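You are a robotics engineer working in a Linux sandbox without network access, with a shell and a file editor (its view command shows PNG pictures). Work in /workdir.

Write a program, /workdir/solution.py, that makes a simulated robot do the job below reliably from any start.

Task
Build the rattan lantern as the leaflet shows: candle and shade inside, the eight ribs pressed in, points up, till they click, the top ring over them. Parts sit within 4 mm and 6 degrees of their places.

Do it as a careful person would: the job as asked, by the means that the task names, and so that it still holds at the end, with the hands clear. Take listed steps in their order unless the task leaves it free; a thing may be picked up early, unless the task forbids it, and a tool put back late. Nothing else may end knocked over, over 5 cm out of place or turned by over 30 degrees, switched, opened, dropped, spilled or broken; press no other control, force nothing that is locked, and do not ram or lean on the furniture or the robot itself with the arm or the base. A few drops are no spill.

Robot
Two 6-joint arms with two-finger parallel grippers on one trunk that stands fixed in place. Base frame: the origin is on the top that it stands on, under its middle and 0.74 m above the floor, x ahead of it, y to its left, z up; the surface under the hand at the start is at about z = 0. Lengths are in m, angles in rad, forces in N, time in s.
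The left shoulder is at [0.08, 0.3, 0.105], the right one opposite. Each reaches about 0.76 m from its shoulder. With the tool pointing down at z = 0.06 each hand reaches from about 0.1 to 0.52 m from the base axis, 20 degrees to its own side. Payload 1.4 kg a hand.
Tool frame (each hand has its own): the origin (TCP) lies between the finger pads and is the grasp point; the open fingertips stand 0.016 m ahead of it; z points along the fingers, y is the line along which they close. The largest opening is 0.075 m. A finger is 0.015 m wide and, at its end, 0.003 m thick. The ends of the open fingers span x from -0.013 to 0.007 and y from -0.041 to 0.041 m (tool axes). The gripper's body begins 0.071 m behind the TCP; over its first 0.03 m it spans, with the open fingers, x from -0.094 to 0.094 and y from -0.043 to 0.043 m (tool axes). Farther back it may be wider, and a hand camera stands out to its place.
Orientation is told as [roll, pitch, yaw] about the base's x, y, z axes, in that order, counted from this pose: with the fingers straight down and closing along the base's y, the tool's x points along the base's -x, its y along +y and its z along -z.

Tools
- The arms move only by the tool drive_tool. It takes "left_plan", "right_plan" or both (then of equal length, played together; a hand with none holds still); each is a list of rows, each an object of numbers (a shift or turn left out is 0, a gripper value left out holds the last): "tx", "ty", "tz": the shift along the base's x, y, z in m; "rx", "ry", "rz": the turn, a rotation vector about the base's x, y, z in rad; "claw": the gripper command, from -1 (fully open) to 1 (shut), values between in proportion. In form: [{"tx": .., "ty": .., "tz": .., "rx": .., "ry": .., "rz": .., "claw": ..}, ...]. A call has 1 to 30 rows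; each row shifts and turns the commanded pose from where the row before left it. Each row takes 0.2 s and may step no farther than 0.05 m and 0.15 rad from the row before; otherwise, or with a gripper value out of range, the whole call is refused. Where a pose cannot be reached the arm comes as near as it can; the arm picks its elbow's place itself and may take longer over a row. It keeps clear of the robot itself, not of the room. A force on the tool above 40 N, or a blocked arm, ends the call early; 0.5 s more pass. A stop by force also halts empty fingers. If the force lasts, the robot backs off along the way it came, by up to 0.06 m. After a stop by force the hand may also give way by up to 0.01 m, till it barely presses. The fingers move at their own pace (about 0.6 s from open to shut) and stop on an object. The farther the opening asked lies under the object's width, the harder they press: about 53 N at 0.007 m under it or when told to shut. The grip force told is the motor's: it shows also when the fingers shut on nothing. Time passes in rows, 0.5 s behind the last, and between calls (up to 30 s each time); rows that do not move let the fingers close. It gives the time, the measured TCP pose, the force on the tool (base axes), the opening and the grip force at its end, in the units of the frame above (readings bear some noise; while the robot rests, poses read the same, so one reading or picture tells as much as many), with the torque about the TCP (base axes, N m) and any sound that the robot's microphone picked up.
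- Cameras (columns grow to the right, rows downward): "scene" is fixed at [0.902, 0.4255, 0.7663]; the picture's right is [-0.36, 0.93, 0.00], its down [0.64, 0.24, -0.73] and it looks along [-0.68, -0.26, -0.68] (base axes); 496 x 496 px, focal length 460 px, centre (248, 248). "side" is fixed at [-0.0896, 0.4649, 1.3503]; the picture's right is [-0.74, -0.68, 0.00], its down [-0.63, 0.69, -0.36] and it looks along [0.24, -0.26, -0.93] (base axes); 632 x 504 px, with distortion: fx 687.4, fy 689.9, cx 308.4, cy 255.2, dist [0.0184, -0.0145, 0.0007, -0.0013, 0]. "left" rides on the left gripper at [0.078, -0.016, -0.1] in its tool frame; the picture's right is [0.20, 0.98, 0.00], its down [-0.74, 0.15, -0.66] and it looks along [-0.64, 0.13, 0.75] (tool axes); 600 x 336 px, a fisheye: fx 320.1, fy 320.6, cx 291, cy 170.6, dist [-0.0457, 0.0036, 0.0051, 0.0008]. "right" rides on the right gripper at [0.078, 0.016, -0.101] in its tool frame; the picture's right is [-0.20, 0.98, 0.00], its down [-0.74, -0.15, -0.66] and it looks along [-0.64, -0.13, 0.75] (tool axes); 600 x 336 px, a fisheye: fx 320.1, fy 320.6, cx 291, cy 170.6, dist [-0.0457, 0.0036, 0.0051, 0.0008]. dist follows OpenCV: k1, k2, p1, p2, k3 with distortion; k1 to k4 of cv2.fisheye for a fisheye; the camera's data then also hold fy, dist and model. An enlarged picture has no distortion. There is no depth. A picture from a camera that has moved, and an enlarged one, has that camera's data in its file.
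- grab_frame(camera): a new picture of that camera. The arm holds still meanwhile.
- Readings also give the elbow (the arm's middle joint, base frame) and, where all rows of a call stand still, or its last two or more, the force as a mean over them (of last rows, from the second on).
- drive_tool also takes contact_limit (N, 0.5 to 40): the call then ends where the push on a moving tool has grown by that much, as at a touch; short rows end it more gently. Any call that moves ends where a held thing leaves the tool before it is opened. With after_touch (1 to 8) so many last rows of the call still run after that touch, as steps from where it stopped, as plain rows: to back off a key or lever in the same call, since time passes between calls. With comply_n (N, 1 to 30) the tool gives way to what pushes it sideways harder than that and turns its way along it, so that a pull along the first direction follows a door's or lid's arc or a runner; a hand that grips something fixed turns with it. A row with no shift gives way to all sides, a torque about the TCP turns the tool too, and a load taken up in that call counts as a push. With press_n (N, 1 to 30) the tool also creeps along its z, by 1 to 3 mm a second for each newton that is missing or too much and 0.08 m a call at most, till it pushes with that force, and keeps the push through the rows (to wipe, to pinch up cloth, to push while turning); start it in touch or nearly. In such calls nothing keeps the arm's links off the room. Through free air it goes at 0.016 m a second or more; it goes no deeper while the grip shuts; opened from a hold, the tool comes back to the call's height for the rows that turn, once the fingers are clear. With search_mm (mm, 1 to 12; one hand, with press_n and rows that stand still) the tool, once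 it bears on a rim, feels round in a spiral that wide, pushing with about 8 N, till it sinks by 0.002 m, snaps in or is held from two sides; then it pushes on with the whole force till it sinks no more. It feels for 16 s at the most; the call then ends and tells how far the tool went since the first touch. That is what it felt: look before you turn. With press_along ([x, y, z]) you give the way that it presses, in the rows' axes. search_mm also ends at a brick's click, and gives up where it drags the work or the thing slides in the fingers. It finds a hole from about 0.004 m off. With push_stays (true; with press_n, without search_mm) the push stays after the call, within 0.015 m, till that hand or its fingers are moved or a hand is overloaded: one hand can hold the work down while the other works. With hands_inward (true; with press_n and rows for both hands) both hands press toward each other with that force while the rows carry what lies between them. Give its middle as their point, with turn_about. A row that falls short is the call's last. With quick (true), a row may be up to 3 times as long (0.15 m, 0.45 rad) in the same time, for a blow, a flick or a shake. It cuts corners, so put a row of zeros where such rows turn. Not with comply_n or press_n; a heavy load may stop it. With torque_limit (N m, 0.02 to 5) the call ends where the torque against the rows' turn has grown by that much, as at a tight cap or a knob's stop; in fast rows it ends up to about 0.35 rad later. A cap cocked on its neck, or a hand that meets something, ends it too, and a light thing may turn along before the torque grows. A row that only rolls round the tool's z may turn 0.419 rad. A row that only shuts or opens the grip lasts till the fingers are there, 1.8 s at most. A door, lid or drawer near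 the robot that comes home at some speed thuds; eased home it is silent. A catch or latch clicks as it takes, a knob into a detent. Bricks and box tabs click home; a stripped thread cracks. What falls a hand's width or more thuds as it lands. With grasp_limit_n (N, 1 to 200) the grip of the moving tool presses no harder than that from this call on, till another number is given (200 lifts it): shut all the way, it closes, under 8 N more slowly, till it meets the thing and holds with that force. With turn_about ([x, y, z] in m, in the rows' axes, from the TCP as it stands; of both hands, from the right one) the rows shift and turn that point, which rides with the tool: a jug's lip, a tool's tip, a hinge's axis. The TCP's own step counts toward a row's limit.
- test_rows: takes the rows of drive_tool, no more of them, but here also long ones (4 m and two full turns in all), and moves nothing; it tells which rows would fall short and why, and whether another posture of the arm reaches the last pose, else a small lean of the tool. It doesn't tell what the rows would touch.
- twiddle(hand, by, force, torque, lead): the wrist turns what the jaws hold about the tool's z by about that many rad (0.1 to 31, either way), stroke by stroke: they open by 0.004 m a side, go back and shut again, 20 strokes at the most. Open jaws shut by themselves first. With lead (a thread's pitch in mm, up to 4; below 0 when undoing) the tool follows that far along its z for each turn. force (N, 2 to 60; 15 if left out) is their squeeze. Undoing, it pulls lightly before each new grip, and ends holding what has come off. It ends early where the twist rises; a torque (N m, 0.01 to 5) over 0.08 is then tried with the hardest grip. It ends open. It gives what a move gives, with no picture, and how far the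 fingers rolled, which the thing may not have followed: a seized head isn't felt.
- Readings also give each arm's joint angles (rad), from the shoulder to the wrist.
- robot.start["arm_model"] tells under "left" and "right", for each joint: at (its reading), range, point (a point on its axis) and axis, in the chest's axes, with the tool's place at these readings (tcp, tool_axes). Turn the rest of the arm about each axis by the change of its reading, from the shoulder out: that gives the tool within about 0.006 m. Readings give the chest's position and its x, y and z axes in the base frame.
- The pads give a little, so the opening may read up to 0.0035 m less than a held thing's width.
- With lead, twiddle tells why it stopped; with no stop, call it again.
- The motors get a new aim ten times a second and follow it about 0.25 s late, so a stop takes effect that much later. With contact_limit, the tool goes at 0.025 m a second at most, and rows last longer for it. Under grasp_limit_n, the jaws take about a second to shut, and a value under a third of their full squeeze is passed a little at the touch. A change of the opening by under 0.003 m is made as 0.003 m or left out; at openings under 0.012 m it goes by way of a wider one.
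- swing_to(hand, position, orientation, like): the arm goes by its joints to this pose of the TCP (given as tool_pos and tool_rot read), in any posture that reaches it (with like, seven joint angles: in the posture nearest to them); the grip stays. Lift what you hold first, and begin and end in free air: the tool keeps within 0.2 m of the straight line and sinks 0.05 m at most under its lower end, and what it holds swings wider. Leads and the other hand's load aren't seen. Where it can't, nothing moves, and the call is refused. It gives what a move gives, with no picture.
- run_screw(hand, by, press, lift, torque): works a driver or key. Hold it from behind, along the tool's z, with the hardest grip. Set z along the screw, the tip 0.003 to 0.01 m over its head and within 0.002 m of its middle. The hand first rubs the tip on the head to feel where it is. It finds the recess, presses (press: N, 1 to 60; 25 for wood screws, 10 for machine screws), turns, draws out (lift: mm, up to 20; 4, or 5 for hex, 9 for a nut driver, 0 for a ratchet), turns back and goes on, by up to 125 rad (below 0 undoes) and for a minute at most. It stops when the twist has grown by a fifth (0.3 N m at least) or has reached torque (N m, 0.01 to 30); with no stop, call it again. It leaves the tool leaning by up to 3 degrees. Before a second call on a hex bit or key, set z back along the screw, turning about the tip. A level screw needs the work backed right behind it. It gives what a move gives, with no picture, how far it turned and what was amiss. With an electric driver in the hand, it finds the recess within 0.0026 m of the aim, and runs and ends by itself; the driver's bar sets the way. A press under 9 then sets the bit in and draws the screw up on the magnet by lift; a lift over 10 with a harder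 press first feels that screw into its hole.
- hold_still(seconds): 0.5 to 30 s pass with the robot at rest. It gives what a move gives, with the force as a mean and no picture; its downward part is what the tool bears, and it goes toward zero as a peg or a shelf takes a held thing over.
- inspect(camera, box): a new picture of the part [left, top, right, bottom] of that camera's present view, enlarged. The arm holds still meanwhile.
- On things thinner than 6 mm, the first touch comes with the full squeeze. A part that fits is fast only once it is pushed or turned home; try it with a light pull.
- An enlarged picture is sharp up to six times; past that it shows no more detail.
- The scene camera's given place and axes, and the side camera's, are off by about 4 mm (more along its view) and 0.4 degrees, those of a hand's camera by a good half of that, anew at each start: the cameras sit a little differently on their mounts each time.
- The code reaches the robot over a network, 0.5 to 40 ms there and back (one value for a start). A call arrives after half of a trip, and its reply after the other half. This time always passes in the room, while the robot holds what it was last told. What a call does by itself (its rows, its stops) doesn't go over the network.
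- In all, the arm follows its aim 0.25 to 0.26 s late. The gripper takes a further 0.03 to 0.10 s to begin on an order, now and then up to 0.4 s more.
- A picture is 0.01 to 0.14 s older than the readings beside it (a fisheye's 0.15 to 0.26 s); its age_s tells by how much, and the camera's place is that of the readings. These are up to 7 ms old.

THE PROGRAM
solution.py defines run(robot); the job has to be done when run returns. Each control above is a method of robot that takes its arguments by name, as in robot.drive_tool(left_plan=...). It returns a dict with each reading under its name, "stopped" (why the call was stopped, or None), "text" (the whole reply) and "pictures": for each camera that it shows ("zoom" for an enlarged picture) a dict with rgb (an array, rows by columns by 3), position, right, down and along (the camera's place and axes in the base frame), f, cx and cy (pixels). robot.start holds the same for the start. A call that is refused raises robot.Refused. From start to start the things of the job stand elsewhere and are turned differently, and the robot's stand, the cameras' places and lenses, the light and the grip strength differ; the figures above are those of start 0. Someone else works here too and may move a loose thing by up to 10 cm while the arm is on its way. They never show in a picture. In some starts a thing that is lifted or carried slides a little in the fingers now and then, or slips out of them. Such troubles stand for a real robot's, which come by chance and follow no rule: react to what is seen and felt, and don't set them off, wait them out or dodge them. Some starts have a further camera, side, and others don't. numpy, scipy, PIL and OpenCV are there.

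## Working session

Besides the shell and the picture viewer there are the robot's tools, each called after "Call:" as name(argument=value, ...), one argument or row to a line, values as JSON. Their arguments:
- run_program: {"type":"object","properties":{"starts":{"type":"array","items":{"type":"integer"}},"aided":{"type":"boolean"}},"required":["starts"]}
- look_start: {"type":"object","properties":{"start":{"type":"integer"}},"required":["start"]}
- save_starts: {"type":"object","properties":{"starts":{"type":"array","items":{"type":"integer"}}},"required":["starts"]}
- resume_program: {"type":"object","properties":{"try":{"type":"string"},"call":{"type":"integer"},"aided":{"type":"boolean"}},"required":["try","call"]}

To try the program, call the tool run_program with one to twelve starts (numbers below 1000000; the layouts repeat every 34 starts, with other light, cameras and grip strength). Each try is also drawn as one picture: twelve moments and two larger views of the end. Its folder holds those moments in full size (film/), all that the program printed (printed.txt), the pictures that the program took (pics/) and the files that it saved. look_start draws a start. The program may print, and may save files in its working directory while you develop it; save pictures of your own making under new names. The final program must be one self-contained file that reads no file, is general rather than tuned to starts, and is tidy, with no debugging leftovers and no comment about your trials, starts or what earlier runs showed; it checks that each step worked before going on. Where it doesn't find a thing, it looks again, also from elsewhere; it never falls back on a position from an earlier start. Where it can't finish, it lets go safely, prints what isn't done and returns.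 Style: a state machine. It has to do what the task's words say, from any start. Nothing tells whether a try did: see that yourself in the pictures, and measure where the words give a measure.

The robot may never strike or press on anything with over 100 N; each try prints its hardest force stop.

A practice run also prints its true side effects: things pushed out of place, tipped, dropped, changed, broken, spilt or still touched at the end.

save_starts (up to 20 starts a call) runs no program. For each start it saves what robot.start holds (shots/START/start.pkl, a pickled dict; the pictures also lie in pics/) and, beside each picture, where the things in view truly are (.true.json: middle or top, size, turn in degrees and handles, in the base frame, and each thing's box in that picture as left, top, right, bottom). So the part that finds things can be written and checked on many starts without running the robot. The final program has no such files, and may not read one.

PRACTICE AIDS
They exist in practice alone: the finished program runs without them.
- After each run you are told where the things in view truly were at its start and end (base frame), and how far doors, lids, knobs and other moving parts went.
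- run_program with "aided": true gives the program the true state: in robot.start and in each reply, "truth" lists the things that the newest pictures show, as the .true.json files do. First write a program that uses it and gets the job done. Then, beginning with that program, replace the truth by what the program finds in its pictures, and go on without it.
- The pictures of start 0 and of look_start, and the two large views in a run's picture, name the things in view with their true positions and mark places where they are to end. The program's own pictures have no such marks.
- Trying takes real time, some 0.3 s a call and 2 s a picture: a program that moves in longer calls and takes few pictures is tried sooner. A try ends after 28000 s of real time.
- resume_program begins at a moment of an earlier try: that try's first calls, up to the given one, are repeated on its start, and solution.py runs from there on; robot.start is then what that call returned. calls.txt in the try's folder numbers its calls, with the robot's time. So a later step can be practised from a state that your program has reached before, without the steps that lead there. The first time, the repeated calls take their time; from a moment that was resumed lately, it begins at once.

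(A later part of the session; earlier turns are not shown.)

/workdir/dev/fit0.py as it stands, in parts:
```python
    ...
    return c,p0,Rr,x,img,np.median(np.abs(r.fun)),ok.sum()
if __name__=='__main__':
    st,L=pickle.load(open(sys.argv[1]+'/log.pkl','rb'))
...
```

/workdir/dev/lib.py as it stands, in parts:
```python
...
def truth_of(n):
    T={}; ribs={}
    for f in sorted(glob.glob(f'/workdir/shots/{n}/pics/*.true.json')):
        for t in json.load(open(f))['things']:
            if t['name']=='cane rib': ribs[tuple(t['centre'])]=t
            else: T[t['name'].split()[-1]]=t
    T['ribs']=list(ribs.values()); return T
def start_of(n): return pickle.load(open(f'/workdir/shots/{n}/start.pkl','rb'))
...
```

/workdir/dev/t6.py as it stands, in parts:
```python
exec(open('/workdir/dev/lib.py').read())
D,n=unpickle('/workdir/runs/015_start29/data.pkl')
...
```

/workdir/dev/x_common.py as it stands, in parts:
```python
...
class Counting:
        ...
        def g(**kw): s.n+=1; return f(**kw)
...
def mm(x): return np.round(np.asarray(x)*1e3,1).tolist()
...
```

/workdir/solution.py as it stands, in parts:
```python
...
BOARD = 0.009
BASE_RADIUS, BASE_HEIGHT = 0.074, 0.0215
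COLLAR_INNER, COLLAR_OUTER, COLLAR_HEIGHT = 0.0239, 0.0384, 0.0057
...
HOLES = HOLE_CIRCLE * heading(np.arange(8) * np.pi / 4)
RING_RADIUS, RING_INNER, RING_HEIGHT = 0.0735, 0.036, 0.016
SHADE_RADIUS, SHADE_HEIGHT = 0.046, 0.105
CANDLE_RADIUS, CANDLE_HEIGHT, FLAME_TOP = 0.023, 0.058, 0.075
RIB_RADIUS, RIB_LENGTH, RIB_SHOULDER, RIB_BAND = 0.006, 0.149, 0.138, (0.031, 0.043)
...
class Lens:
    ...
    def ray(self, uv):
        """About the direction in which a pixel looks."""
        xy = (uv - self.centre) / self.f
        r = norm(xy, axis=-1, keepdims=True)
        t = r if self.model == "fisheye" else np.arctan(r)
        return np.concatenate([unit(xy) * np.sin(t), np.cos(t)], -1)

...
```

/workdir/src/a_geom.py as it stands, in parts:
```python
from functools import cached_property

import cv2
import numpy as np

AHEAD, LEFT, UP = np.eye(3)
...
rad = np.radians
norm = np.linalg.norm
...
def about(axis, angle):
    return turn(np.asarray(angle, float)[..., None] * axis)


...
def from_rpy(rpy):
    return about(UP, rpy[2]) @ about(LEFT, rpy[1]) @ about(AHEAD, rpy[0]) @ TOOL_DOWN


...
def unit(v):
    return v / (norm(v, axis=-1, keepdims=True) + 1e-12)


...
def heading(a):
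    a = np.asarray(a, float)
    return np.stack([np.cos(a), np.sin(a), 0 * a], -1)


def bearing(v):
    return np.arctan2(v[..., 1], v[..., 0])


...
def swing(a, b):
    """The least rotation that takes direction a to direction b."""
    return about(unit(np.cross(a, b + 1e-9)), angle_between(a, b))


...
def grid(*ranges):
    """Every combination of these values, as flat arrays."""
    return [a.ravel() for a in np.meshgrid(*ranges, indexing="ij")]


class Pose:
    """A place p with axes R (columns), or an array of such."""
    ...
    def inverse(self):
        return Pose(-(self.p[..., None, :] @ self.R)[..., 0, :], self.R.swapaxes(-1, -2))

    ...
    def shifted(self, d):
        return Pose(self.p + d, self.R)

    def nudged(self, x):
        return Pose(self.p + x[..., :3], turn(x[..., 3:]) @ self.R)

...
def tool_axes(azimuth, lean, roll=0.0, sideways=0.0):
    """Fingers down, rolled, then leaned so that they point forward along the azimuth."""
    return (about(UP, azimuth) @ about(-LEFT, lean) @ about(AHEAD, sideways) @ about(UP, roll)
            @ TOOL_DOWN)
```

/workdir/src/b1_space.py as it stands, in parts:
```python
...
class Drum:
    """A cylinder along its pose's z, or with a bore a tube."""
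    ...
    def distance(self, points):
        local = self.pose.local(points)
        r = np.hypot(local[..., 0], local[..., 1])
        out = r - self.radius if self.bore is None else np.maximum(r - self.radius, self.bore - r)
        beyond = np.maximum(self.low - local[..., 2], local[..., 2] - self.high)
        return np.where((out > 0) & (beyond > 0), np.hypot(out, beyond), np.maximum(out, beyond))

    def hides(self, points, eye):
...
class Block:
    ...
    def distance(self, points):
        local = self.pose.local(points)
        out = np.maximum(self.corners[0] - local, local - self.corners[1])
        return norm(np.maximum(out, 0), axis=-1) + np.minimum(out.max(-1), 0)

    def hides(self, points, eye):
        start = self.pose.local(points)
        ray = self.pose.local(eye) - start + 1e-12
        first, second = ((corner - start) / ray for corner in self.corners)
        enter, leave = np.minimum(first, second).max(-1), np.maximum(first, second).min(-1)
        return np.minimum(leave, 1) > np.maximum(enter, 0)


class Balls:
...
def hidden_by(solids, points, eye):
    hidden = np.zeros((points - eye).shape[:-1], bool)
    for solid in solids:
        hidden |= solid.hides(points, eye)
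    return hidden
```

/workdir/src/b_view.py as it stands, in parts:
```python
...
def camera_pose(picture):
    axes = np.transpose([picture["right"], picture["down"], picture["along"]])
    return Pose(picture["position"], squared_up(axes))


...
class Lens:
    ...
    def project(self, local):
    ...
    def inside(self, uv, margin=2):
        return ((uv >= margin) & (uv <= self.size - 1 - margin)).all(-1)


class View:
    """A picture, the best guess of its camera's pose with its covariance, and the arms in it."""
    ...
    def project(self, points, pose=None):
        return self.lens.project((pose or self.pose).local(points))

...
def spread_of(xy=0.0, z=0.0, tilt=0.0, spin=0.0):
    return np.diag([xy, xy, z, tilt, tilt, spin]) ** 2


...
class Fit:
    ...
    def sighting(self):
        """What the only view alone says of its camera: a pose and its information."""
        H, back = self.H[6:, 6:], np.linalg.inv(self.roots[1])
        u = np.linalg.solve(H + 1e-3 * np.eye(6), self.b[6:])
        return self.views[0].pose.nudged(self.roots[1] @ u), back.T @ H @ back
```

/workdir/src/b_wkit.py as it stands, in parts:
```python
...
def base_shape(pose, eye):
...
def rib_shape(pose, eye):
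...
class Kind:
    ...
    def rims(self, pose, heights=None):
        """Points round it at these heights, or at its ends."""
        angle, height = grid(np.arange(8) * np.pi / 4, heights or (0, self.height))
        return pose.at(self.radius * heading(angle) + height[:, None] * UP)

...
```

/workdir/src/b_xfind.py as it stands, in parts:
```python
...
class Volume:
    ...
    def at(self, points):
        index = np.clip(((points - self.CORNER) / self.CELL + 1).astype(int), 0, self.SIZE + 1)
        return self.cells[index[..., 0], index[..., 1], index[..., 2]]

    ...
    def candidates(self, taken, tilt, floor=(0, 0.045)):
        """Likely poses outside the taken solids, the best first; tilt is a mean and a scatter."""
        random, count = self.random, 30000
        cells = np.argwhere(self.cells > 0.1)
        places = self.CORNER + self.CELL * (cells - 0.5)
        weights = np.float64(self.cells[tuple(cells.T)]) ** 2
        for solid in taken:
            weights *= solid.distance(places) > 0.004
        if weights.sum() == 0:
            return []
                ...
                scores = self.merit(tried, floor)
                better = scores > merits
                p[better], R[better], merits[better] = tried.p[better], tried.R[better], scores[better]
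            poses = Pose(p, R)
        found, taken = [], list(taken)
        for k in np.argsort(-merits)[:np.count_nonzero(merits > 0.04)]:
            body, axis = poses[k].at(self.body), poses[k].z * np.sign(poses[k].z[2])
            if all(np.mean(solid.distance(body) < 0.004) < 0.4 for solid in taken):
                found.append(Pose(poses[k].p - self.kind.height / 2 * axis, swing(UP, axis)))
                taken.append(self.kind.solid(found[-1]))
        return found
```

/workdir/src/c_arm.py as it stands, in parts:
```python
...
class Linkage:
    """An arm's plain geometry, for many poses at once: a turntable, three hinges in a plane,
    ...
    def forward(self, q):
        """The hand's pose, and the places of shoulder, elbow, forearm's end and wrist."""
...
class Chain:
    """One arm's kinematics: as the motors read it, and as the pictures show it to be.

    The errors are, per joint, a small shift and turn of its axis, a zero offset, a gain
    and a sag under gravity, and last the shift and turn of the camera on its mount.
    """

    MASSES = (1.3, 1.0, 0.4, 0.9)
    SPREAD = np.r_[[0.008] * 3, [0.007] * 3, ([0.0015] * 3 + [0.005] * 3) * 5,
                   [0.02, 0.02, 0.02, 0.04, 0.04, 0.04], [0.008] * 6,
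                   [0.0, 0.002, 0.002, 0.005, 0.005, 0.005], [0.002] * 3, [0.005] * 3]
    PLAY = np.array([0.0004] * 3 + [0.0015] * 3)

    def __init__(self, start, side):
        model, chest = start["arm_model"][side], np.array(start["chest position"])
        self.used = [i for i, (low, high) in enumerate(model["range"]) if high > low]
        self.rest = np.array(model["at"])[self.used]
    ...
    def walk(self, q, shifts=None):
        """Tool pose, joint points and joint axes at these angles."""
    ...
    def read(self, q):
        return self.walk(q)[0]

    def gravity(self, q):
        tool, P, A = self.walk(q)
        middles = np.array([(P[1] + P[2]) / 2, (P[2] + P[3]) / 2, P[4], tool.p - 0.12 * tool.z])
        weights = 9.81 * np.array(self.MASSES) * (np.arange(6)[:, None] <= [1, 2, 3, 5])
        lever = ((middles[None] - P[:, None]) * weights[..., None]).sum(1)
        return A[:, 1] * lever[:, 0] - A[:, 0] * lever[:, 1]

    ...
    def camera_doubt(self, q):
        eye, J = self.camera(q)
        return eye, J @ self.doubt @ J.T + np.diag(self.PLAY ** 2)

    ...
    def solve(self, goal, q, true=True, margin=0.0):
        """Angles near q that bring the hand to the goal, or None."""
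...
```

```bash
cd /workdir; python3 - <<'E'
s=open('src/b_xfind.py').read()
s=s.replace('''                found.append(Pose(poses[k].p - self.kind.height / 2 * axis, swing(UP, axis)))
                taken.append(self.kind.solid(found[-1]))''','''                pose = Pose(poses[k].p - self.kind.height / 2 * axis, swing(UP, axis))
                found.append((merits[k], pose))
                taken.append(self.kind.solid(pose))''').replace('"""Likely poses outside','"""Merits and poses outside')
open('src/b_xfind.py','w').write(s)
s=open('src/c_arm.py').read()
s=s.replace('''    def gravity(self, q):''','''    def yielding(self, q):
        """How far the joints give way for each newton with which the hand pushes down."""
        hand, P, A = self.walk(q)
        return np.cross(A, hand.p - P)[:, 2] / self.STIFFNESS

    def gravity(self, q):''').replace('''    SPREAD = np.r_''','''    STIFFNESS = np.array([340, 340, 480, 14, 14, 14])
    SPREAD = np.r_''')
open('src/c_arm.py','w').write(s)
E
cat > src/d_rig.py <<'E'
# ---------------------------------------------------------------- driving and looking

OPEN_WIDTH = 0.075
ROW_KEYS = ("tx", "ty", "tz", "rx", "ry", "rz")
NO_LOAD = np.zeros((0, 4))

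# Balls that fill a finger (x, z, radius) and the rest of the hand (x, y, z, radius), in mm.
FINGER = np.array([(-2, 14, 2), (5, 14, 2), (-10, 4, 2.5), (-2, 4, 2.5), (5, 4, 2.5),
                   (-20, -7, 3), (-8, -7, 3), (4, -7, 3), (-31, -19, 4), (-19, -19, 4),
                   (-8, -19, 4), (3, -19, 4), (-43, -34, 7), (-28, -34, 7), (-13, -34, 7),
                   (1, -34, 7), (-60, -54, 12), (-32, -54, 12), (-4, -54, 12), (-85, -63, 12)]) / 1e3
PALM = np.array([(x, y, -80, 14) for x in (-82, -56, -30, -5) for y in (-31, 0, 31)]
                + [(-44, 0, z, 32) for z in (-110, -145, -180)] + [(-82, 0, -100, 18)]) / 1e3
LINK_RADII = [0.058] + [0.046] * 8


class Trouble(Exception):
    """A step did not go as planned; the text tells what was seen or felt."""


class Arm:
    """Poses here are true ones; only aim and reading are in the motors' terms."""

    def __init__(self, rig, side):
        self.rig, self.side = rig, side
        self.chain = Chain(rig.robot.start, side)
        self.linkage = Linkage(self.chain)
        self.foot = self.linkage.foot
        self.column = Drum(Pose(self.foot), 0.06, 0, 0.25)
        stalk = np.linspace([-0.015, 0, -0.125], self.chain.mount.at([0, 0, -0.011]), 8)
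        self.palm = np.vstack([PALM, np.c_[stalk, [0.006] * 7 + [0.02]]])
        self.load, self.lag = NO_LOAD, np.zeros(6)
        self.note(rig.robot.start)
        self.aim = self.reading

    def note(self, reply):
        side = self.side
        self.reading = Pose(reply[side + "_tool_pos"], from_rpy(reply[side + "_tool_rot"]))
        self.width = reply[side + "_grip_width"]
        q = np.array(reply[side + "_joint angles"])[self.chain.used]
        exact = self.chain.solve(self.reading, q, true=False, margin=-0.05)
        self.q = q if exact is None else exact

    @property
    def hand(self):
        return self.chain.hand(self.q)

    @property
    def other(self):
        return self.rig.arms["left" if self.side == "right" else "right"]

    def hand_balls(self, width=None):
        """The hand as balls (x, y, z, radius) in its own frame."""
        x, z, r = FINGER.T
        y = (self.width if width is None else width) / 2 + r
        return np.vstack([np.c_[x, y, z, r], np.c_[x, -y, z, r], self.palm])

    def balls(self, hands, width=None, load=NO_LOAD):
        """The arm with its hand and a load as centres and radii, for each of these hand poses."""
        joints = self.linkage.forward(self.linkage.inverse(hands)[0])[1]
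        shoulder, elbow, knuckle, wrist = np.moveaxis(joints, -2, 0)
        motor = wrist + 0.066 * unit(np.cross(wrist - knuckle, np.cross(UP, wrist - self.foot)))
        links = [*np.linspace(elbow, knuckle, 6), *np.linspace(shoulder, elbow, 5)[2:4], motor]
        own = np.vstack([self.hand_balls(width), load])
        return (np.concatenate([np.stack(links, -2), hands.at(own[:, :3])], -2),
                np.r_[LINK_RADII, own[:, 3]])

    def solid(self, hand=None, load=NO_LOAD):
        return Balls(*self.balls(hand or self.hand, load=load))

    def gaps(self, hands, solids, width=None, load=NO_LOAD):
        """For each hand pose, the balls' centres and their gaps to the solids and the arms' feet."""
        centres, radii = self.balls(hands, width, load)
        gaps = np.min([solid.distance(centres) for solid in [*solids, self.other.column]], axis=0)
        hand = np.s_[..., len(LINK_RADII):]
        gaps[hand] = np.minimum(gaps, self.column.distance(centres))[hand]
        return centres, gaps - radii

    def clearance(self, hands, solids, width=None, load=NO_LOAD):
        return self.gaps(hands, solids, width, load)[1].min(-1)

    def angles_for(self, hand):
        q = self.chain.solve(hand, self.linkage.inverse(hand)[0])
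        if q is None:
            raise Trouble(f"a pose is out of the {self.side} arm's reach")
        return q

    def send(self, aims, opening=None, **options):
        """Command these read poses, one a row, and give the last reply."""
        rows = []
        for aim in aims:
            rows.append(dict(zip(ROW_KEYS, map(float, self.aim.gap(aim)))))
            self.aim = aim
        if opening is not None:
            rows[0]["claw"] = float(np.clip(1 - 2 * opening / OPEN_WIDTH, -1, 1))
        for first in range(0, len(rows), 30):
            reply = self.rig.robot.drive_tool(**{self.side + "_plan": rows[first:first + 30]}, **options)
            for arm in self.rig.arms.values():
                arm.note(reply)
            if reply["stopped"] or "out of reach" in reply["text"]:
                self.aim = self.reading
                raise Trouble(f"the {self.side} arm stopped: {reply['stopped'] or 'out of reach'}")
        return reply

    def grip(self, opening):
        self.send([self.aim], opening)

    def move(self, *goals, step=0.02, opening=None, touching=False):
        """Go in straight lines through these poses; in free air, learn how far the joints lag."""
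        aims = [self.aim]
        for goal in goals:
            start, q = aims[-1], self.angles_for(goal)
            gap = start.gap(self.chain.read(q + self.lag))
            count = int(max(norm(gap[:3]) / step, norm(gap[3:]) / min(0.12, 6 * step))) + 1
            aims += [start.nudged(gap * k / count) for k in range(1, count + 1)]
        reply = self.send(aims[1:], opening)
        if not touching:
            self.lag = np.clip(self.lag + 0.7 * (q - self.q), -0.04, 0.04)
        return reply

    def press(self, goal, forces):
        """Push straight down toward the goal, harder step by step; tell whether it clicked."""
        bias = self.lag
        for k, force in enumerate(forces):
            q = self.angles_for(goal.shifted(UP * min(0, self.hand.p[2] - goal.p[2])))
            if k > 0:
                bias = bias + 0.7 * (q - self.q)
            aim = self.chain.read(q + bias - force * self.chain.yielding(self.q))
            clicked = "snap" in (self.send([self.aim.nudged(self.aim.gap(aim) / 2), aim]).get("heard") or "")
            if clicked:
                break
        self.move(goal.shifted(UP * (self.hand.p[2] - goal.p[2])), step=0.01, touching=True)
        return clicked

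    def rise(self, height=0.24):
        """Lift the hand over the things on the table, leaning and drawing it back as reach needs."""
        hand = self.hand
        if hand.p[2] < height - 0.02:
            out = heading(bearing(hand.p - self.foot))
            lean, back = grid(rad(np.arange(0, 60, 7)), np.arange(5) * 0.03)
            goals = Pose(hand.p + (height - hand.p[2]) * UP - back[:, None] * out,
                         about(np.cross(out, UP), lean) @ hand.R)
            shortfall = np.maximum(0.2 - self.linkage.inverse(goals)[1], 0)
            self.move(goals[np.argmin(lean + 8 * back + 30 * shortfall)])

    def route(self, goal, solids, width=None):
        """Joint angles between which the arm can sweep freely to the goal, or None."""
        solids = solids + [self.other.solid(load=self.other.load)]
        ends = self.linkage.inverse(self.hand)[0], self.linkage.inverse(goal)[0]
        low, high = self.linkage.limits.T + [[0.1], [-0.1]]
        places, room = self.gaps(self.linkage.forward(np.array(ends))[0], solids, width, self.load)

        def free(angles):
            """Near an end, each ball may be as close to things as it is there."""
            centres, gaps = self.gaps(self.linkage.forward(angles)[0], solids, width, self.load)
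            wanted = (room - 0.003 + 0.15 * norm(centres[:, None] - places, axis=-1)).min(1)
            return (gaps > np.minimum(wanted, 0.022)).all(-1)

        def passable(a, b):
            way = np.linspace(a, b, int(np.abs(b - a).max() / 0.03) + 2)
            return free(way[2::5]).all() and free(way).all()

        if passable(*ends):
            return []
        random = self.rig.random
        for scatter in 0.15, 0.25, 0.4:
            along = random.uniform(-0.1, 1.1, (200, 1))
            nodes = ends[0] + along * (ends[1] - ends[0]) + random.normal(0, scatter, (200, 6)) * SWAY
            nodes = nodes[((nodes > low) & (nodes < high)).all(1)]
            nodes = nodes[self.linkage.inverse(self.linkage.forward(nodes)[0])[1] > 0.1]
            nodes = np.vstack([ends, nodes[free(nodes)]])
            way = shortest_way(nodes, passable)
            if way is not None:
                return way
        return None

    def travel(self, goal, solids, opening=None):
        """Go to the goal round the solids and the other arm; tell whether there was a way."""
        vias = self.route(goal, solids, max(self.width, opening or 0))
        if vias is None:
            return False
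        aims, start, self.lag = [], self.q, np.zeros(6)
        for stop in [*(self.linkage.forward(via)[0] for via in vias), goal]:
            end = self.angles_for(stop)
            hands = self.linkage.forward(np.linspace(start, end, 9))[0]
            gaps = np.array([hands[k].gap(hands[k + 1]) for k in range(8)]).reshape(8, 2, 3)
            count = int(8 * (norm(gaps, axis=-1) / [0.035, 0.12]).max()) + 1
            shares = np.r_[0.4, np.arange(1, count), count - 0.3, count] / count
            aims += [self.chain.read(start + (end - start) * share) for share in shares]
            start = end
        self.send(aims, opening)
        if norm(self.hand.p - goal.p) > 0.025:
            self.aim = self.reading
            raise Trouble(f"the {self.side} arm did not arrive")
        return True

    def vantages(self, needed, welcome, screens, distance, elevation, unlike):
        """Hand poses from which its camera sees the needed points past the screens, the best first.

        It counts to see the welcome points too, to be near the given distance and elevation,
        and to look from another side than the eyes in unlike.
        """
        random, count = self.rig.random, 12000
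        points, middle = np.vstack([needed, welcome]), np.mean(needed, axis=0)
        lens, mount = self.rig.lenses[self.side], self.chain.mount
        far = distance * np.exp(random.normal(0, 0.22, count))
        high = np.clip(random.normal(elevation, 0.28, count), 0.15, 1.55)
        around, spin = random.uniform(-np.pi, np.pi, (2, count))
        out = np.cos(high)[:, None] * heading(around) + np.sin(high)[:, None] * UP
        rays = lens.ray(random.uniform([0.15, 0.12], [0.85, 0.45], (count, 2)) * lens.size)
        eyes = Pose(middle + far[:, None] * out, about(out, spin) @ swing(rays, -out))
        hands = eyes @ mount.inverse
        angles, room = self.linkage.inverse(hands)
        cost = (2 * np.log(far / distance) ** 2 + (high - elevation) ** 2
                + 0.05 * np.abs(angles - self.q).sum(-1) + 0.05 * (angles[:, 4] - np.pi / 2) ** 2)
        for eye in unlike:
            cost += np.maximum(out @ unit(eye - middle), 0) ** 4
        keep = np.flatnonzero(room > 0.12)
        keep = keep[np.argsort(cost[keep])[:1200]]
        hands, eyes, cost = hands[keep], eyes[keep], cost[keep]
        local, own = hands.inverse.at(points), self.hand_balls(0)
        seen = (lens.inside(lens.project(mount.local(local)), 15)
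                & ~Balls(own[:, :3], own[:, 3]).hides(local, mount.p)
                & ~hidden_by(screens, points, eyes.p[:, None]))
        cost += 4 * (1 - seen[:, :len(needed)].mean(1)) + 1.5 * (1 - seen.mean(1))
        return hands[np.argsort(cost)]

    def go_to_any(self, hands, solids, margin, opening=None):
        """Travel to the first of these poses that is free and has a way; tell whether one had."""
        crowd, tried = solids + [self.other.solid(load=self.other.load)], 0
        for first in range(0, len(hands.p), 60):
            some = hands[first:first + 60]
            for k in np.flatnonzero(self.clearance(some, crowd, opening) > margin):
                if self.travel(some[k], solids, opening):
                    return True
                tried += 1
                if tried == 3:
                    return False
        return False

    def rests(self):
        """Poses in which the arm is drawn back and up, the outward ones first."""
        azimuth, reach = grid(rad(np.array([30, 50, 10, 70, -10, -30, -50])), [0.22, 0.3])
        azimuth = azimuth * np.sign(self.foot[1])
        return Pose(self.foot + reach[:, None] * heading(azimuth) + 0.28 * UP, tool_axes(azimuth, rad(38)))


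SWAY = np.array([0.7, 1, 1, 1, 0.5, 0.5])


def shortest_way(nodes, passable):
    """The nodes on a short way from the first to the second, testing only the steps it needs."""
    lengths = norm((nodes[:, None] - nodes) / SWAY, axis=-1)
    costs, sure = lengths + lengths ** 2 / 3 + 0.3, set()
    for _ in range(40):
        before, way = dijkstra(costs, indices=1, return_predecessors=True)[1], [0]
        while way[-1] > 1 or len(way) == 1:
            way.append(before[way[-1]])
        if way[-1] != 1:
            return None
        for a, b in zip(way, way[1:]):
            if (a, b) not in sure and not passable(nodes[a], nodes[b]):
                costs[a, b] = costs[b, a] = np.inf
                break
            sure.add((a, b))
        else:
            return list(nodes[way[1:-1]])
    return None


class Rig:
    """The robot with its two arms and its cameras."""

    def __init__(self, robot):
        self.robot, self.random = robot, np.random.default_rng(0)
        self.arms = {side: Arm(self, side) for side in ("left", "right")}
        pictures = robot.start["pictures"]
        self.lenses = {name: Lens(picture) for name, picture in pictures.items()}
        self.fixed = {name: (camera_pose(picture), spread_of(0.005, 0.005, 0.007, 0.007))
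                      for name, picture in pictures.items() if name not in self.arms}

    def eye(self, name):
        if name in self.fixed:
            return self.fixed[name]
        arm = self.arms[name]
        return arm.chain.camera_doubt(arm.q)

    def solids(self):
        return [arm.solid() for arm in self.arms.values()]

    def sees(self, name, points, screens):
        """The share of these points that the camera has in plain sight."""
        eye, lens = self.eye(name)[0], self.lenses[name]
        return np.mean(lens.inside(lens.project(eye.local(points)))
                       & ~hidden_by(self.solids() + screens, points, eye.p))

    def view(self, name, picture):
        angles = self.arms[name].q if name in self.arms else None
        return View(name, picture, *self.eye(name), angles, self.solids())

    def frame(self, name):
        return self.view(name, self.robot.grab_frame(camera=name)["pictures"][name])

    def zoom(self, name, points, margin=0.01):
        """An enlarged view of the space round these points."""
        eye, lens = self.eye(name)[0], self.lenses[name]
        cloud = np.reshape(points, (-1, 1, 3)) + margin * np.vstack([np.eye(3), -np.eye(3)])
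        uv = np.clip(lens.project(eye.local(cloud.reshape(-1, 3))), 0, lens.size)
        low, high = uv.min(0), uv.max(0)
        side = np.minimum(max((high - low).max(), lens.size.max() / 6), lens.size)
        low = np.clip((low + high - side) / 2, 0, lens.size - side)
        box = [int(v) for v in (*low, *(low + side))]
        return self.view(name, self.robot.inspect(camera=name, box=box)["pictures"]["zoom"])

    def learn(self, fit):
        """Better a camera's pose from a fit of its one view to something that is known."""
        view = fit.views[0]
        eye, firmness = fit.sighting()
        if view.name in self.arms:
            self.arms[view.name].chain.learn(view.angles, eye, firmness)
        else:
            pose, doubt = self.fixed[view.name]
            doubt = np.linalg.inv(np.linalg.inv(doubt) + firmness)
            self.fixed[view.name] = pose.nudged(doubt @ firmness @ pose.gap(eye)), doubt


E
sed -i 's/^import numpy as np/import numpy as np\nfrom scipy.sparse.csgraph import dijkstra/; s/^from functools import cached_property/from dataclasses import dataclass\nfrom functools import cached_property/' src/a_geom.py
cat > src/e_plan.py <<'E'
# ---------------------------------------------------------------- what is where, and how to move it

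@dataclass(eq=False)
class Part:
    kind: Kind
    pose: Pose
    doubt: np.ndarray = None

    def solid(self, margin=0.0):
        return self.kind.solid(self.pose, margin)

    @property
    def middle(self):
        return self.kind.middle(self.pose)


@dataclass
class Method:
    """How a kind is handled.

    grips are hand poses in the part's frame, with costs; each may be spun round the part's axis.
    The part rests at the height seat over the base's underside and meets its guide at mouth over
    that. It comes there by the stops (outward, upward), lined up at the last to within slack.
    """
    grips: Pose
    costs: np.ndarray
    spins: int
    width: float
    opening: float
    seat: float
    mouth: float
    stops: tuple
    slack: float


def candle_method():
    lean = rad(np.arange(-90, 91, 15))
    return Method(Pose(0.036 * UP, tool_axes(0, lean)), 0.5 * (lean - 0.3) ** 2, 24,
                  2 * CANDLE_RADIUS, OPEN_WIDTH, BASE_HEIGHT, 0.0075, ((0, 0.03), (0, 0.012)), 0.001)


def shade_method():
    lean, side = grid(rad(np.arange(10, 61, 10)), [-1, 1])
    places = side[:, None] * SHADE_RIM * LEFT + (SHADE_HEIGHT - 0.008) * UP
    return Method(Pose(places, tool_axes(0, lean)), 2 * (lean - 0.4) ** 2, 24,
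                  2 * SHADE_WIRE + 0.001, 0.03, BASE_HEIGHT, 0.0075,
                  ((0, FLAME_TOP + 0.018), (0, 0.025), (0, 0.013)), 0.0015)


def rib_method():
    lean, back = np.array([(a, 0.003) for a in range(10, 70, 7)] + [(a, 0.011) for a in (55, 65, 80)]).T
    places = (RIB_LENGTH - 0.013) * UP - back[:, None] * AHEAD
    return Method(Pose(places, tool_axes(0, rad(lean))), (rad(lean) - 0.7) ** 2 + 100 * back, 36,
                  0.012, 0.032, BASE_HEIGHT - HOLE_DEPTH, HOLE_DEPTH,
                  ((0.022, HOLE_DEPTH + 0.025), (0, HOLE_DEPTH + 0.004)), 0.0009)


def ring_method():
    lean, side, spin = grid(rad(np.arange(10, 51, 10)), [-1, 1], rad(np.array([0, 15, 30])))
    tips = 0.016 * np.cos(lean) + 0.007 * np.sin(lean)
    places = side[:, None] * (RING_RADIUS + RING_BORE) / 2 * LEFT + (tips[:, None] + 0.002) * UP
    stand_out = RIB_LENGTH - HOLE_DEPTH - SHADE_HEIGHT
    return Method(Pose(np.zeros(3), about(UP, spin)) @ Pose(places, tool_axes(0, lean)),
                  2 * (lean - 0.35) ** 2, 8, RING_RADIUS - RING_BORE, 0.058,
                  BASE_HEIGHT + SHADE_HEIGHT, stand_out,
                  ((0, stand_out + 0.02), (0, stand_out + 0.005)), 0.0015)


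METHODS = {CANDLE: candle_method(), SHADE: shade_method(), RIB: rib_method(), RING: ring_method()}
TABLE = Block(Pose(np.zeros(3)), [-1, -2, -1], [2, 2, BOARD])
POST = Drum(Pose(np.zeros(3)), 0.055, 0, 0.5)
UNSEEN = Block(Pose(np.zeros(3)), [0.13, -2, -1], [2, 2, 0.165])


class World:
    """The base, the parts that are built in, those that lie about, and what stands round them."""

    def __init__(self, base):
        self.base, self.built, self.loose, self.racks = base, [], [], []
        self.open_seats = [Part(kind, base @ Pose(place + method.seat * UP))
                           for kind, method in METHODS.items()
                           for place in (HOLES if kind is RIB else np.zeros((1, 3)))]
        self.board = base.p + np.c_[tuple(grid(np.linspace(-0.1, 0.14, 12), np.linspace(-0.38, 0.38, 30), [0]))]
        # The arms keep out of the space behind the board, where the leaflet stands, and beside it.
        self.bounds = [POST, Block(Pose(base.p + 0.165 * AHEAD, about(LEFT, 0.28)), [0, -0.45, 0], [0.4, 0.45, 0.28]),
                       Block(Pose(base.p), [0.03, 0.46, -1], [1, 1, 0.14]),
                       Block(Pose(base.p), [0.03, -1, -1], [1, -0.46, 0.14])]

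    def screens(self, but=None, margin=0.0):
        """The solids that can hide something."""
        parts = [Part(BASE, self.base)] + self.built + self.loose
        return [part.solid(margin) for part in parts if part is not but] + self.racks

    def obstacles(self, but=None):
        flames = [Drum(part.pose, 0.006, 0, FLAME_TOP) for part in self.built + self.loose
                  if part.kind is CANDLE and part is not but]
        collar = Drum(self.base, COLLAR_OUTER, 0, BASE_HEIGHT + 0.008)
        return self.screens(but) + flames + [collar] + self.bounds

    def twins(self, kind, but=None):
        return [part.solid(0.002) for part in self.built + self.loose if part.kind is kind and part is not but]

    def missing(self, kind):
        return sum(seat.kind is kind for seat in self.open_seats) - sum(part.kind is kind for part in self.loose)

    def note_racks(self):
        """Ribs that stand on the board stand in a rack, which runs on to the next of them."""
        feet = [part.pose.p * [1, 1, 0] for part in self.loose if part.kind is RIB and part.pose.tilt < 0.3
                and norm(part.pose.p - self.base.p) > BASE_RADIUS]
        for foot in feet:
            if len(feet) > 1 and all(rack.distance(foot + 0.02 * UP) > 0 for rack in self.racks[:]) or False:
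                pass
        for foot in feet:
            if all(norm(rack.pose.p - foot) > 0.02 for rack in self.racks):
                row = sorted(np.array(feet) - foot, key=norm)[min(1, len(feet) - 1)]
                self.racks.append(Block(Pose(foot, about(UP, bearing(row))), [-0.03, -0.016, 0], [0.03, 0.016, 0.035]))

    def shape(self, pose, eye):
        """The outline of the lantern as far as it is built, for a base at this pose."""
        edges = base_shape(pose, eye)
        for part in self.built:
            if part.kind is RIB:
                edges += rib_shape(pose @ self.base.inverse @ part.pose, eye)[:2 + 6:]
        return edges

    def stops(self, seat):
        """The shifts from a seat to the stops on the way to it."""
        out = unit((seat.pose.p - self.base.p) * [1, 1, 0])
        return [outward * out + upward * UP for outward, upward in METHODS[seat.kind].stops]

    def free_places(self, part, random):
        """Poses in which this part could rest on the board, clear of everything else."""
        kind, count = part.kind, 400
        places = self.base.p + random.uniform([-0.08, -0.3, 0], [0.1, 0.34, 0], (count, 3))
        lying = kind is RIB or (kind is not RING and part.pose.tilt > 1)
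        tilts = random.choice([np.pi / 2, 0], count) * lying if kind is not RIB else np.full(count, np.pi / 2)
        axes = about(heading(random.uniform(-np.pi, np.pi, count)), tilts)
        middles = places + np.where(tilts > 0, kind.radius, kind.height / 2)[:, None] * UP
        poses = Pose(middles, axes) @ Pose(-kind.height / 2 * UP)
        balls = kind.balls(Pose(np.zeros(3)))
        gaps = np.min([solid.distance(poses.at(balls[:, :3])) for solid in self.obstacles(part)], axis=0)
        return poses[(gaps - balls[:, 3]).min(-1) > 0.025]


@dataclass
class Plan:
    """Take the part with this grip, lift it so far, and bring it to the goal by these shifts."""
    cost: float
    arm: Arm
    part: Part
    grip: Pose
    lift: float
    goal: Pose = None
    stops: list = None
    seat: Part = None


APPROACH = Pose([0, 0, -0.075])
LIFTS = (0.12, 0.08, 0.05)


def spun(count):
    return Pose(np.zeros(3), about(UP, np.arange(count) * 2 * np.pi / count))


def lifted(pose, hands, height):
    """A standing part is drawn out along its axis."""
    return hands.shifted(height * (pose.z if pose.tilt < 0.35 else UP))


def strain(arm, passes, solids, width, floor):
    """How awkward it is for the arm to go through these arrays of hand poses; inf where it can't."""
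    angles, room = zip(*map(arm.linkage.inverse, passes))
    room = np.min(room, axis=0)
    q, able = angles[0], room > 0.1
    cost = np.where(able, 0.08 / np.maximum(room, 0.1) + 0.6 * (q[..., 4] - np.pi / 2) ** 2 + 0.1 * q[..., 5] ** 2, np.inf)
    gap = np.full(cost.shape, 0.02)
    for hands in passes:
        if able.any():
            centres, radii = arm.balls(hands[able], width)
            height = centres[..., 2] - radii - floor
            fingers = np.s_[..., len(LINK_RADII):len(LINK_RADII) + 2 * len(FINGER)]
            height[fingers] += 0.012
            gaps = np.minimum(arm.clearance(hands[able], solids, width), np.where(height.min(-1) > 0.012, 1, 0))
            gap[able] = np.minimum(gap[able], gaps)
            able &= gap > 0.001
    return np.where(able, cost + 3 * (1 - gap / 0.02) ** 2, np.inf)


def pickings(world, arm, part):
    """For each of the kind's grips, the cost, grip and lift of the best way to take the part."""
    method = METHODS[part.kind]
    grips = spun(method.spins) @ method.grips[:, None]
    hands = part.pose @ grips
    floor = min(BOARD, part.kind.rims(part.pose)[:, 2].min())
    lift = np.select([arm.linkage.inverse(lifted(part.pose, hands, h))[1] > 0.15 for h in LIFTS], LIFTS, LIFTS[-1])
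    passes = [hands, hands @ APPROACH, lifted(part.pose, hands, lift[..., None])]
    cost = strain(arm, passes, world.obstacles(part), method.opening, floor) + 4 * (LIFTS[0] - lift)
    best = np.arange(len(cost)), cost.argmin(1)
    return cost[best] + method.costs, grips[best], lift[best]


def placings(world, arm, part, grips, goals, stops):
    """For each grip, the cost and the best of these goals for putting the part down."""
    method = METHODS[part.kind]
    hands = goals @ grips[:, None]
    passes = [hands, hands.shifted(stops[0]), hands.shifted(0.035 * UP)]
    cost = strain(arm, passes, world.obstacles(part), method.width + 0.012, BOARD)
    return cost


def seatings(world, arm, part, grips, seat):
    goals = seat.pose @ spun(METHODS[part.kind].spins)
    cost = placings(world, arm, part, grips, goals, world.stops(seat))
    return cost.min(1), goals[cost.argmin(1)]


def plan_seating(world, rig, parts, seat, chance):
    """The best way to bring one of these parts straight to the seat, or None."""
    method, plans = METHODS[seat.kind], []
    for arm in rig.arms.values():
        putting, goals = seatings(world, arm, parts[0], method.grips, seat)
        for part in parts if np.isfinite(putting).any() else []:
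            taking, grips, lifts = pickings(world, arm, part)
            cost = taking + putting + chance * rig.random.random(len(taking))
            k = cost.argmin()
            goal = goals[k] @ method.grips[k] @ grips[k].inverse
            plans.append(Plan(cost[k], arm, part, grips[k], lifts[k], goal, world.stops(seat), seat))
    return min((plan for plan in plans if np.isfinite(plan.cost)), key=lambda plan: plan.cost, default=None)


E
python3 - <<'E'
s=open('/workdir/src/e_plan.py').read()
a=s.index('        for foot in feet:\n            if len(feet) > 1'); b=s.index('        for foot in feet:\n            if all(norm')
s=s[:a]+s[b:]
open('/workdir/src/e_plan.py','w').write(s)
E
cat > dev/mock.py <<'E'
exec(open('/workdir/dev/lib.py').read())
class FakeRobot:
    def __init__(s,n): s.start=start_of(n)
def fake(n):
    rig=Rig(FakeRobot(n)); T=truth_of(n); W=World(Pose([*T['base']['centre'][:2],BOARD]))
    def add(kind,c,z0,axis=UP): W.loose.append(Part(kind,Pose(np.array(c)-z0*axis,swing(UP,axis))))
    c=T['candle']['centre']; add(CANDLE,c,.0375,UP if c[2]>.03 else heading(rad(float(os.environ.get('HEAD',180)))))
    add(SHADE,T['shade']['centre'],.0525); add(RING,T['ring']['centre'],.008)
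    for r in T['ribs']: add(RIB,r['centre'],.0745)
    W.note_racks(); return rig,W
def put(arm,hand): arm.q=arm.angles_for(hand)
if __name__=='__main__':
  for n in map(int,sys.argv[1:]):
    rig,W=fake(n); print('==',n)
    while W.open_seats:
        kind=W.open_seats[0].kind; parts=[p for p in W.loose if p.kind is kind]; t=time.time()
        near=min(rig.arms.values(),key=lambda a:norm(a.foot-np.mean([p.pose.p for p in parts],0)))
        seat=max((s for s in W.open_seats if s.kind is kind),key=lambda s:norm(s.pose.p-near.foot))
        P=plan_seating(W,rig,parts,seat,0)
        if P is None: print(kind.name,'NO PLAN'); part=parts[0]
        else:
            a=P.arm; part=P.part; h=part.pose@P.grip; g=P.goal@P.grip; t1=time.time()
            put(a.other,a.other.rests()[0]); a.other.width=0; a.width=METHODS[kind].width
            put(a,lifted(part.pose,h,P.lift)); a.load=kind.balls(P.grip.inverse); W.loose.remove(part)
            way=a.route(g.shifted(P.stops[0]),W.obstacles()+[TABLE]); a.load=NO_LOAD; W.loose.append(part)
            print(f'{kind.name:6s}{a.side[0]} c{P.cost:.1f} from',np.round((part.pose.p-W.base.p)[:2],2),f'hole {np.degrees(bearing(seat.pose.p-W.base.p)):4.0f} lean {180-np.degrees(P.grip.tilt):.0f} lift {P.lift} q5,6',np.degrees(a.linkage.inverse(h)[0][4:]).round()-[90,0],np.degrees(a.linkage.inverse(g)[0][4:]).round()-[90,0],
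              f'gap {1e3*a.clearance(h,W.obstacles(part),METHODS[kind].opening):.0f} {1e3*a.clearance(g,W.obstacles(part),a.width+.012):.0f} vias',None if way is None else len(way),f't {t1-t:.1f} {time.time()-t1:.1f}')
        W.loose.remove(part); W.open_seats.remove(seat); W.built.append(seat)
E
python3 dev/mock.py 0 1 12
```

```text
== 0
candlel c1.0 from [-0.07  0.23] hole    0 lean 30 lift 0.12 q5,6 [13. 24.] [ 0. -0.] gap 20 11 vias 0 t 0.1 0.0
shade l c0.5 from [-0.09  0.36] hole    0 lean 30 lift 0.12 q5,6 [2. 3.] [5. 8.] gap 63 24 vias 1 t 0.1 0.6
rib   r c1.1 from [ 0.05 -0.3 ] hole   45 lean 59 lift 0.12 q5,6 [8. 5.] [9. 6.] gap 19 13 vias 1 t 0.7 0.1
rib   r c1.2 from [ 0.05 -0.24] hole   90 lean 59 lift 0.12 q5,6 [4. 3.] [-29. -19.] gap 18 14 vias 1 t 0.6 0.6
rib   l c1.0 from [-0.04 -0.19] hole    0 lean 52 lift 0.12 q5,6 [-4. -3.] [27. 24.] gap 32 13 vias 0 t 0.6 0.0
rib   r c1.8 from [ 0.05 -0.36] hole  135 lean 59 lift 0.12 q5,6 [-4. -2.] [-36. -26.] gap 19 9 vias 2 t 0.4 1.0
rib   l c1.0 from [-0.04 -0.24] hole  -45 lean 52 lift 0.12 q5,6 [0. 0.] [-9. -7.] gap 32 12 vias 0 t 0.4 0.0
rib   l c1.9 from [ 0.05 -0.19] hole  180 lean 45 lift 0.12 q5,6 [-2. -2.] [34. 43.] gap 47 9 vias 0 t 0.3 0.0
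rib   l c1.5 from [-0.04 -0.3 ] hole  -90 lean 52 lift 0.12 q5,6 [3. 3.] [-34. -31.] gap 32 10 vias 0 t 0.3 0.0
rib   r c1.9 from [-0.04 -0.36] hole -135 lean 45 lift 0.12 q5,6 [24. 26.] [10. 10.] gap 61 8 vias 0 t 0.2 0.0
ring  l c0.9 from [0.08 0.19] hole    0 lean 30 lift 0.12 q5,6 [1. 2.] [-3. -5.] gap 42 11 vias 1 t 0.1 0.2
== 1
candle NO PLAN
shade l c0.5 from [-0.08  0.34] hole    0 lean 40 lift 0.12 q5,6 [7. 8.] [-6. -7.] gap 63 25 vias 1 t 0.1 0.4
rib   r c1.1 from [ 0.05 -0.3 ] hole   45 lean 59 lift 0.12 q5,6 [8. 5.] [9. 6.] gap 19 13 vias 1 t 0.6 0.1
rib   r c1.2 from [ 0.05 -0.24] hole   90 lean 59 lift 0.12 q5,6 [4. 3.] [-29. -19.] gap 18 14 vias 1 t 0.6 0.6
rib   l c1.0 from [-0.04 -0.19] hole    0 lean 52 lift 0.12 q5,6 [-4. -3.] [27. 24.] gap 32 13 vias 0 t 0.5 0.0
rib   r c1.8 from [ 0.05 -0.36] hole  135 lean 59 lift 0.12 q5,6 [-4. -2.] [-36. -26.] gap 19 9 vias 2 t 0.4 0.9
rib   l c1.0 from [-0.04 -0.24] hole  -45 lean 52 lift 0.12 q5,6 [0. 0.] [-9. -7.] gap 32 12 vias 0 t 0.4 0.0
rib   l c1.9 from [ 0.05 -0.19] hole  180 lean 45 lift 0.12 q5,6 [-2. -2.] [34. 43.] gap 49 9 vias 0 t 0.3 0.0
rib   l c1.5 from [-0.04 -0.3 ] hole  -90 lean 52 lift 0.12 q5,6 [3. 3.] [-34. -31.] gap 32 10 vias 0 t 0.3 0.0
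rib   r c1.9 from [-0.04 -0.36] hole -135 lean 45 lift 0.12 q5,6 [24. 26.] [10. 10.] gap 60 8 vias 0 t 0.1 0.0
ring  l c0.9 from [0.08 0.19] hole    0 lean 30 lift 0.12 q5,6 [1. 2.] [-3. -5.] gap 42 11 vias 1 t 0.1 0.2
== 12
candlel c0.8 from [-0.16  0.14] hole    0 lean 45 lift 0.12 q5,6 [-3. -3.] [ 0. -0.] gap 36 13 vias 0 t 0.1 0.0
shade r c0.7 from [-0.11  0.34] hole    0 lean 40 lift 0.08 q5,6 [-5. -6.] [6. 7.] gap 71 25 vias 1 t 0.1 0.2
rib   r c1.0 from [ 0.05 -0.19] hole   45 lean 52 lift 0.12 q5,6 [3. 2.] [-9. -7.] gap 27 12 vias 1 t 0.4 0.1
rib   r c1.1 from [ 0.05 -0.25] hole    0 lean 52 lift 0.12 q5,6 [-8. -7.] [27. 24.] gap 27 13 vias 0 t 0.3 0.0
rib   r c1.5 from [ 0.05 -0.3 ] hole   90 lean 38 lift 0.12 q5,6 [-5. -6.] [-33. -56.] gap 19 12 vias 2 t 0.3 0.3
rib   r c1.8 from [ 0.05 -0.36] hole  -45 lean 38 lift 0.12 q5,6 [-10. -13.] [36. 68.] gap 19 12 vias 0 t 0.3 0.0
rib   l c2.4 from [-0.04 -0.19] hole  135 lean 80 lift 0.12 q5,6 [1. 0.] [18.  3.] gap 41 13 vias 1 t 0.2 0.7
rib   r c2.6 from [-0.04 -0.36] hole  -90 lean 66 lift 0.12 q5,6 [-35. -18.] [-1. -0.] gap 20 6 vias 1 t 0.2 0.1
rib   r c2.0 from [-0.04 -0.25] hole  180 lean 45 lift 0.12 q5,6 [18. 19.] [34. 43.] gap 28 9 vias 1 t 0.2 0.1
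rib   r c1.9 from [-0.04 -0.3 ] hole -135 lean 38 lift 0.12 q5,6 [5. 7.] [-11. -15.] gap 60 8 vias 0 t 0.1 0.0
ring  r c1.1 from [0.04 0.27] hole    0 lean 30 lift 0.12 q5,6 [ -8. -15.] [ 6. 11.] gap 91 11 vias 1 t 0.1 0.2
```

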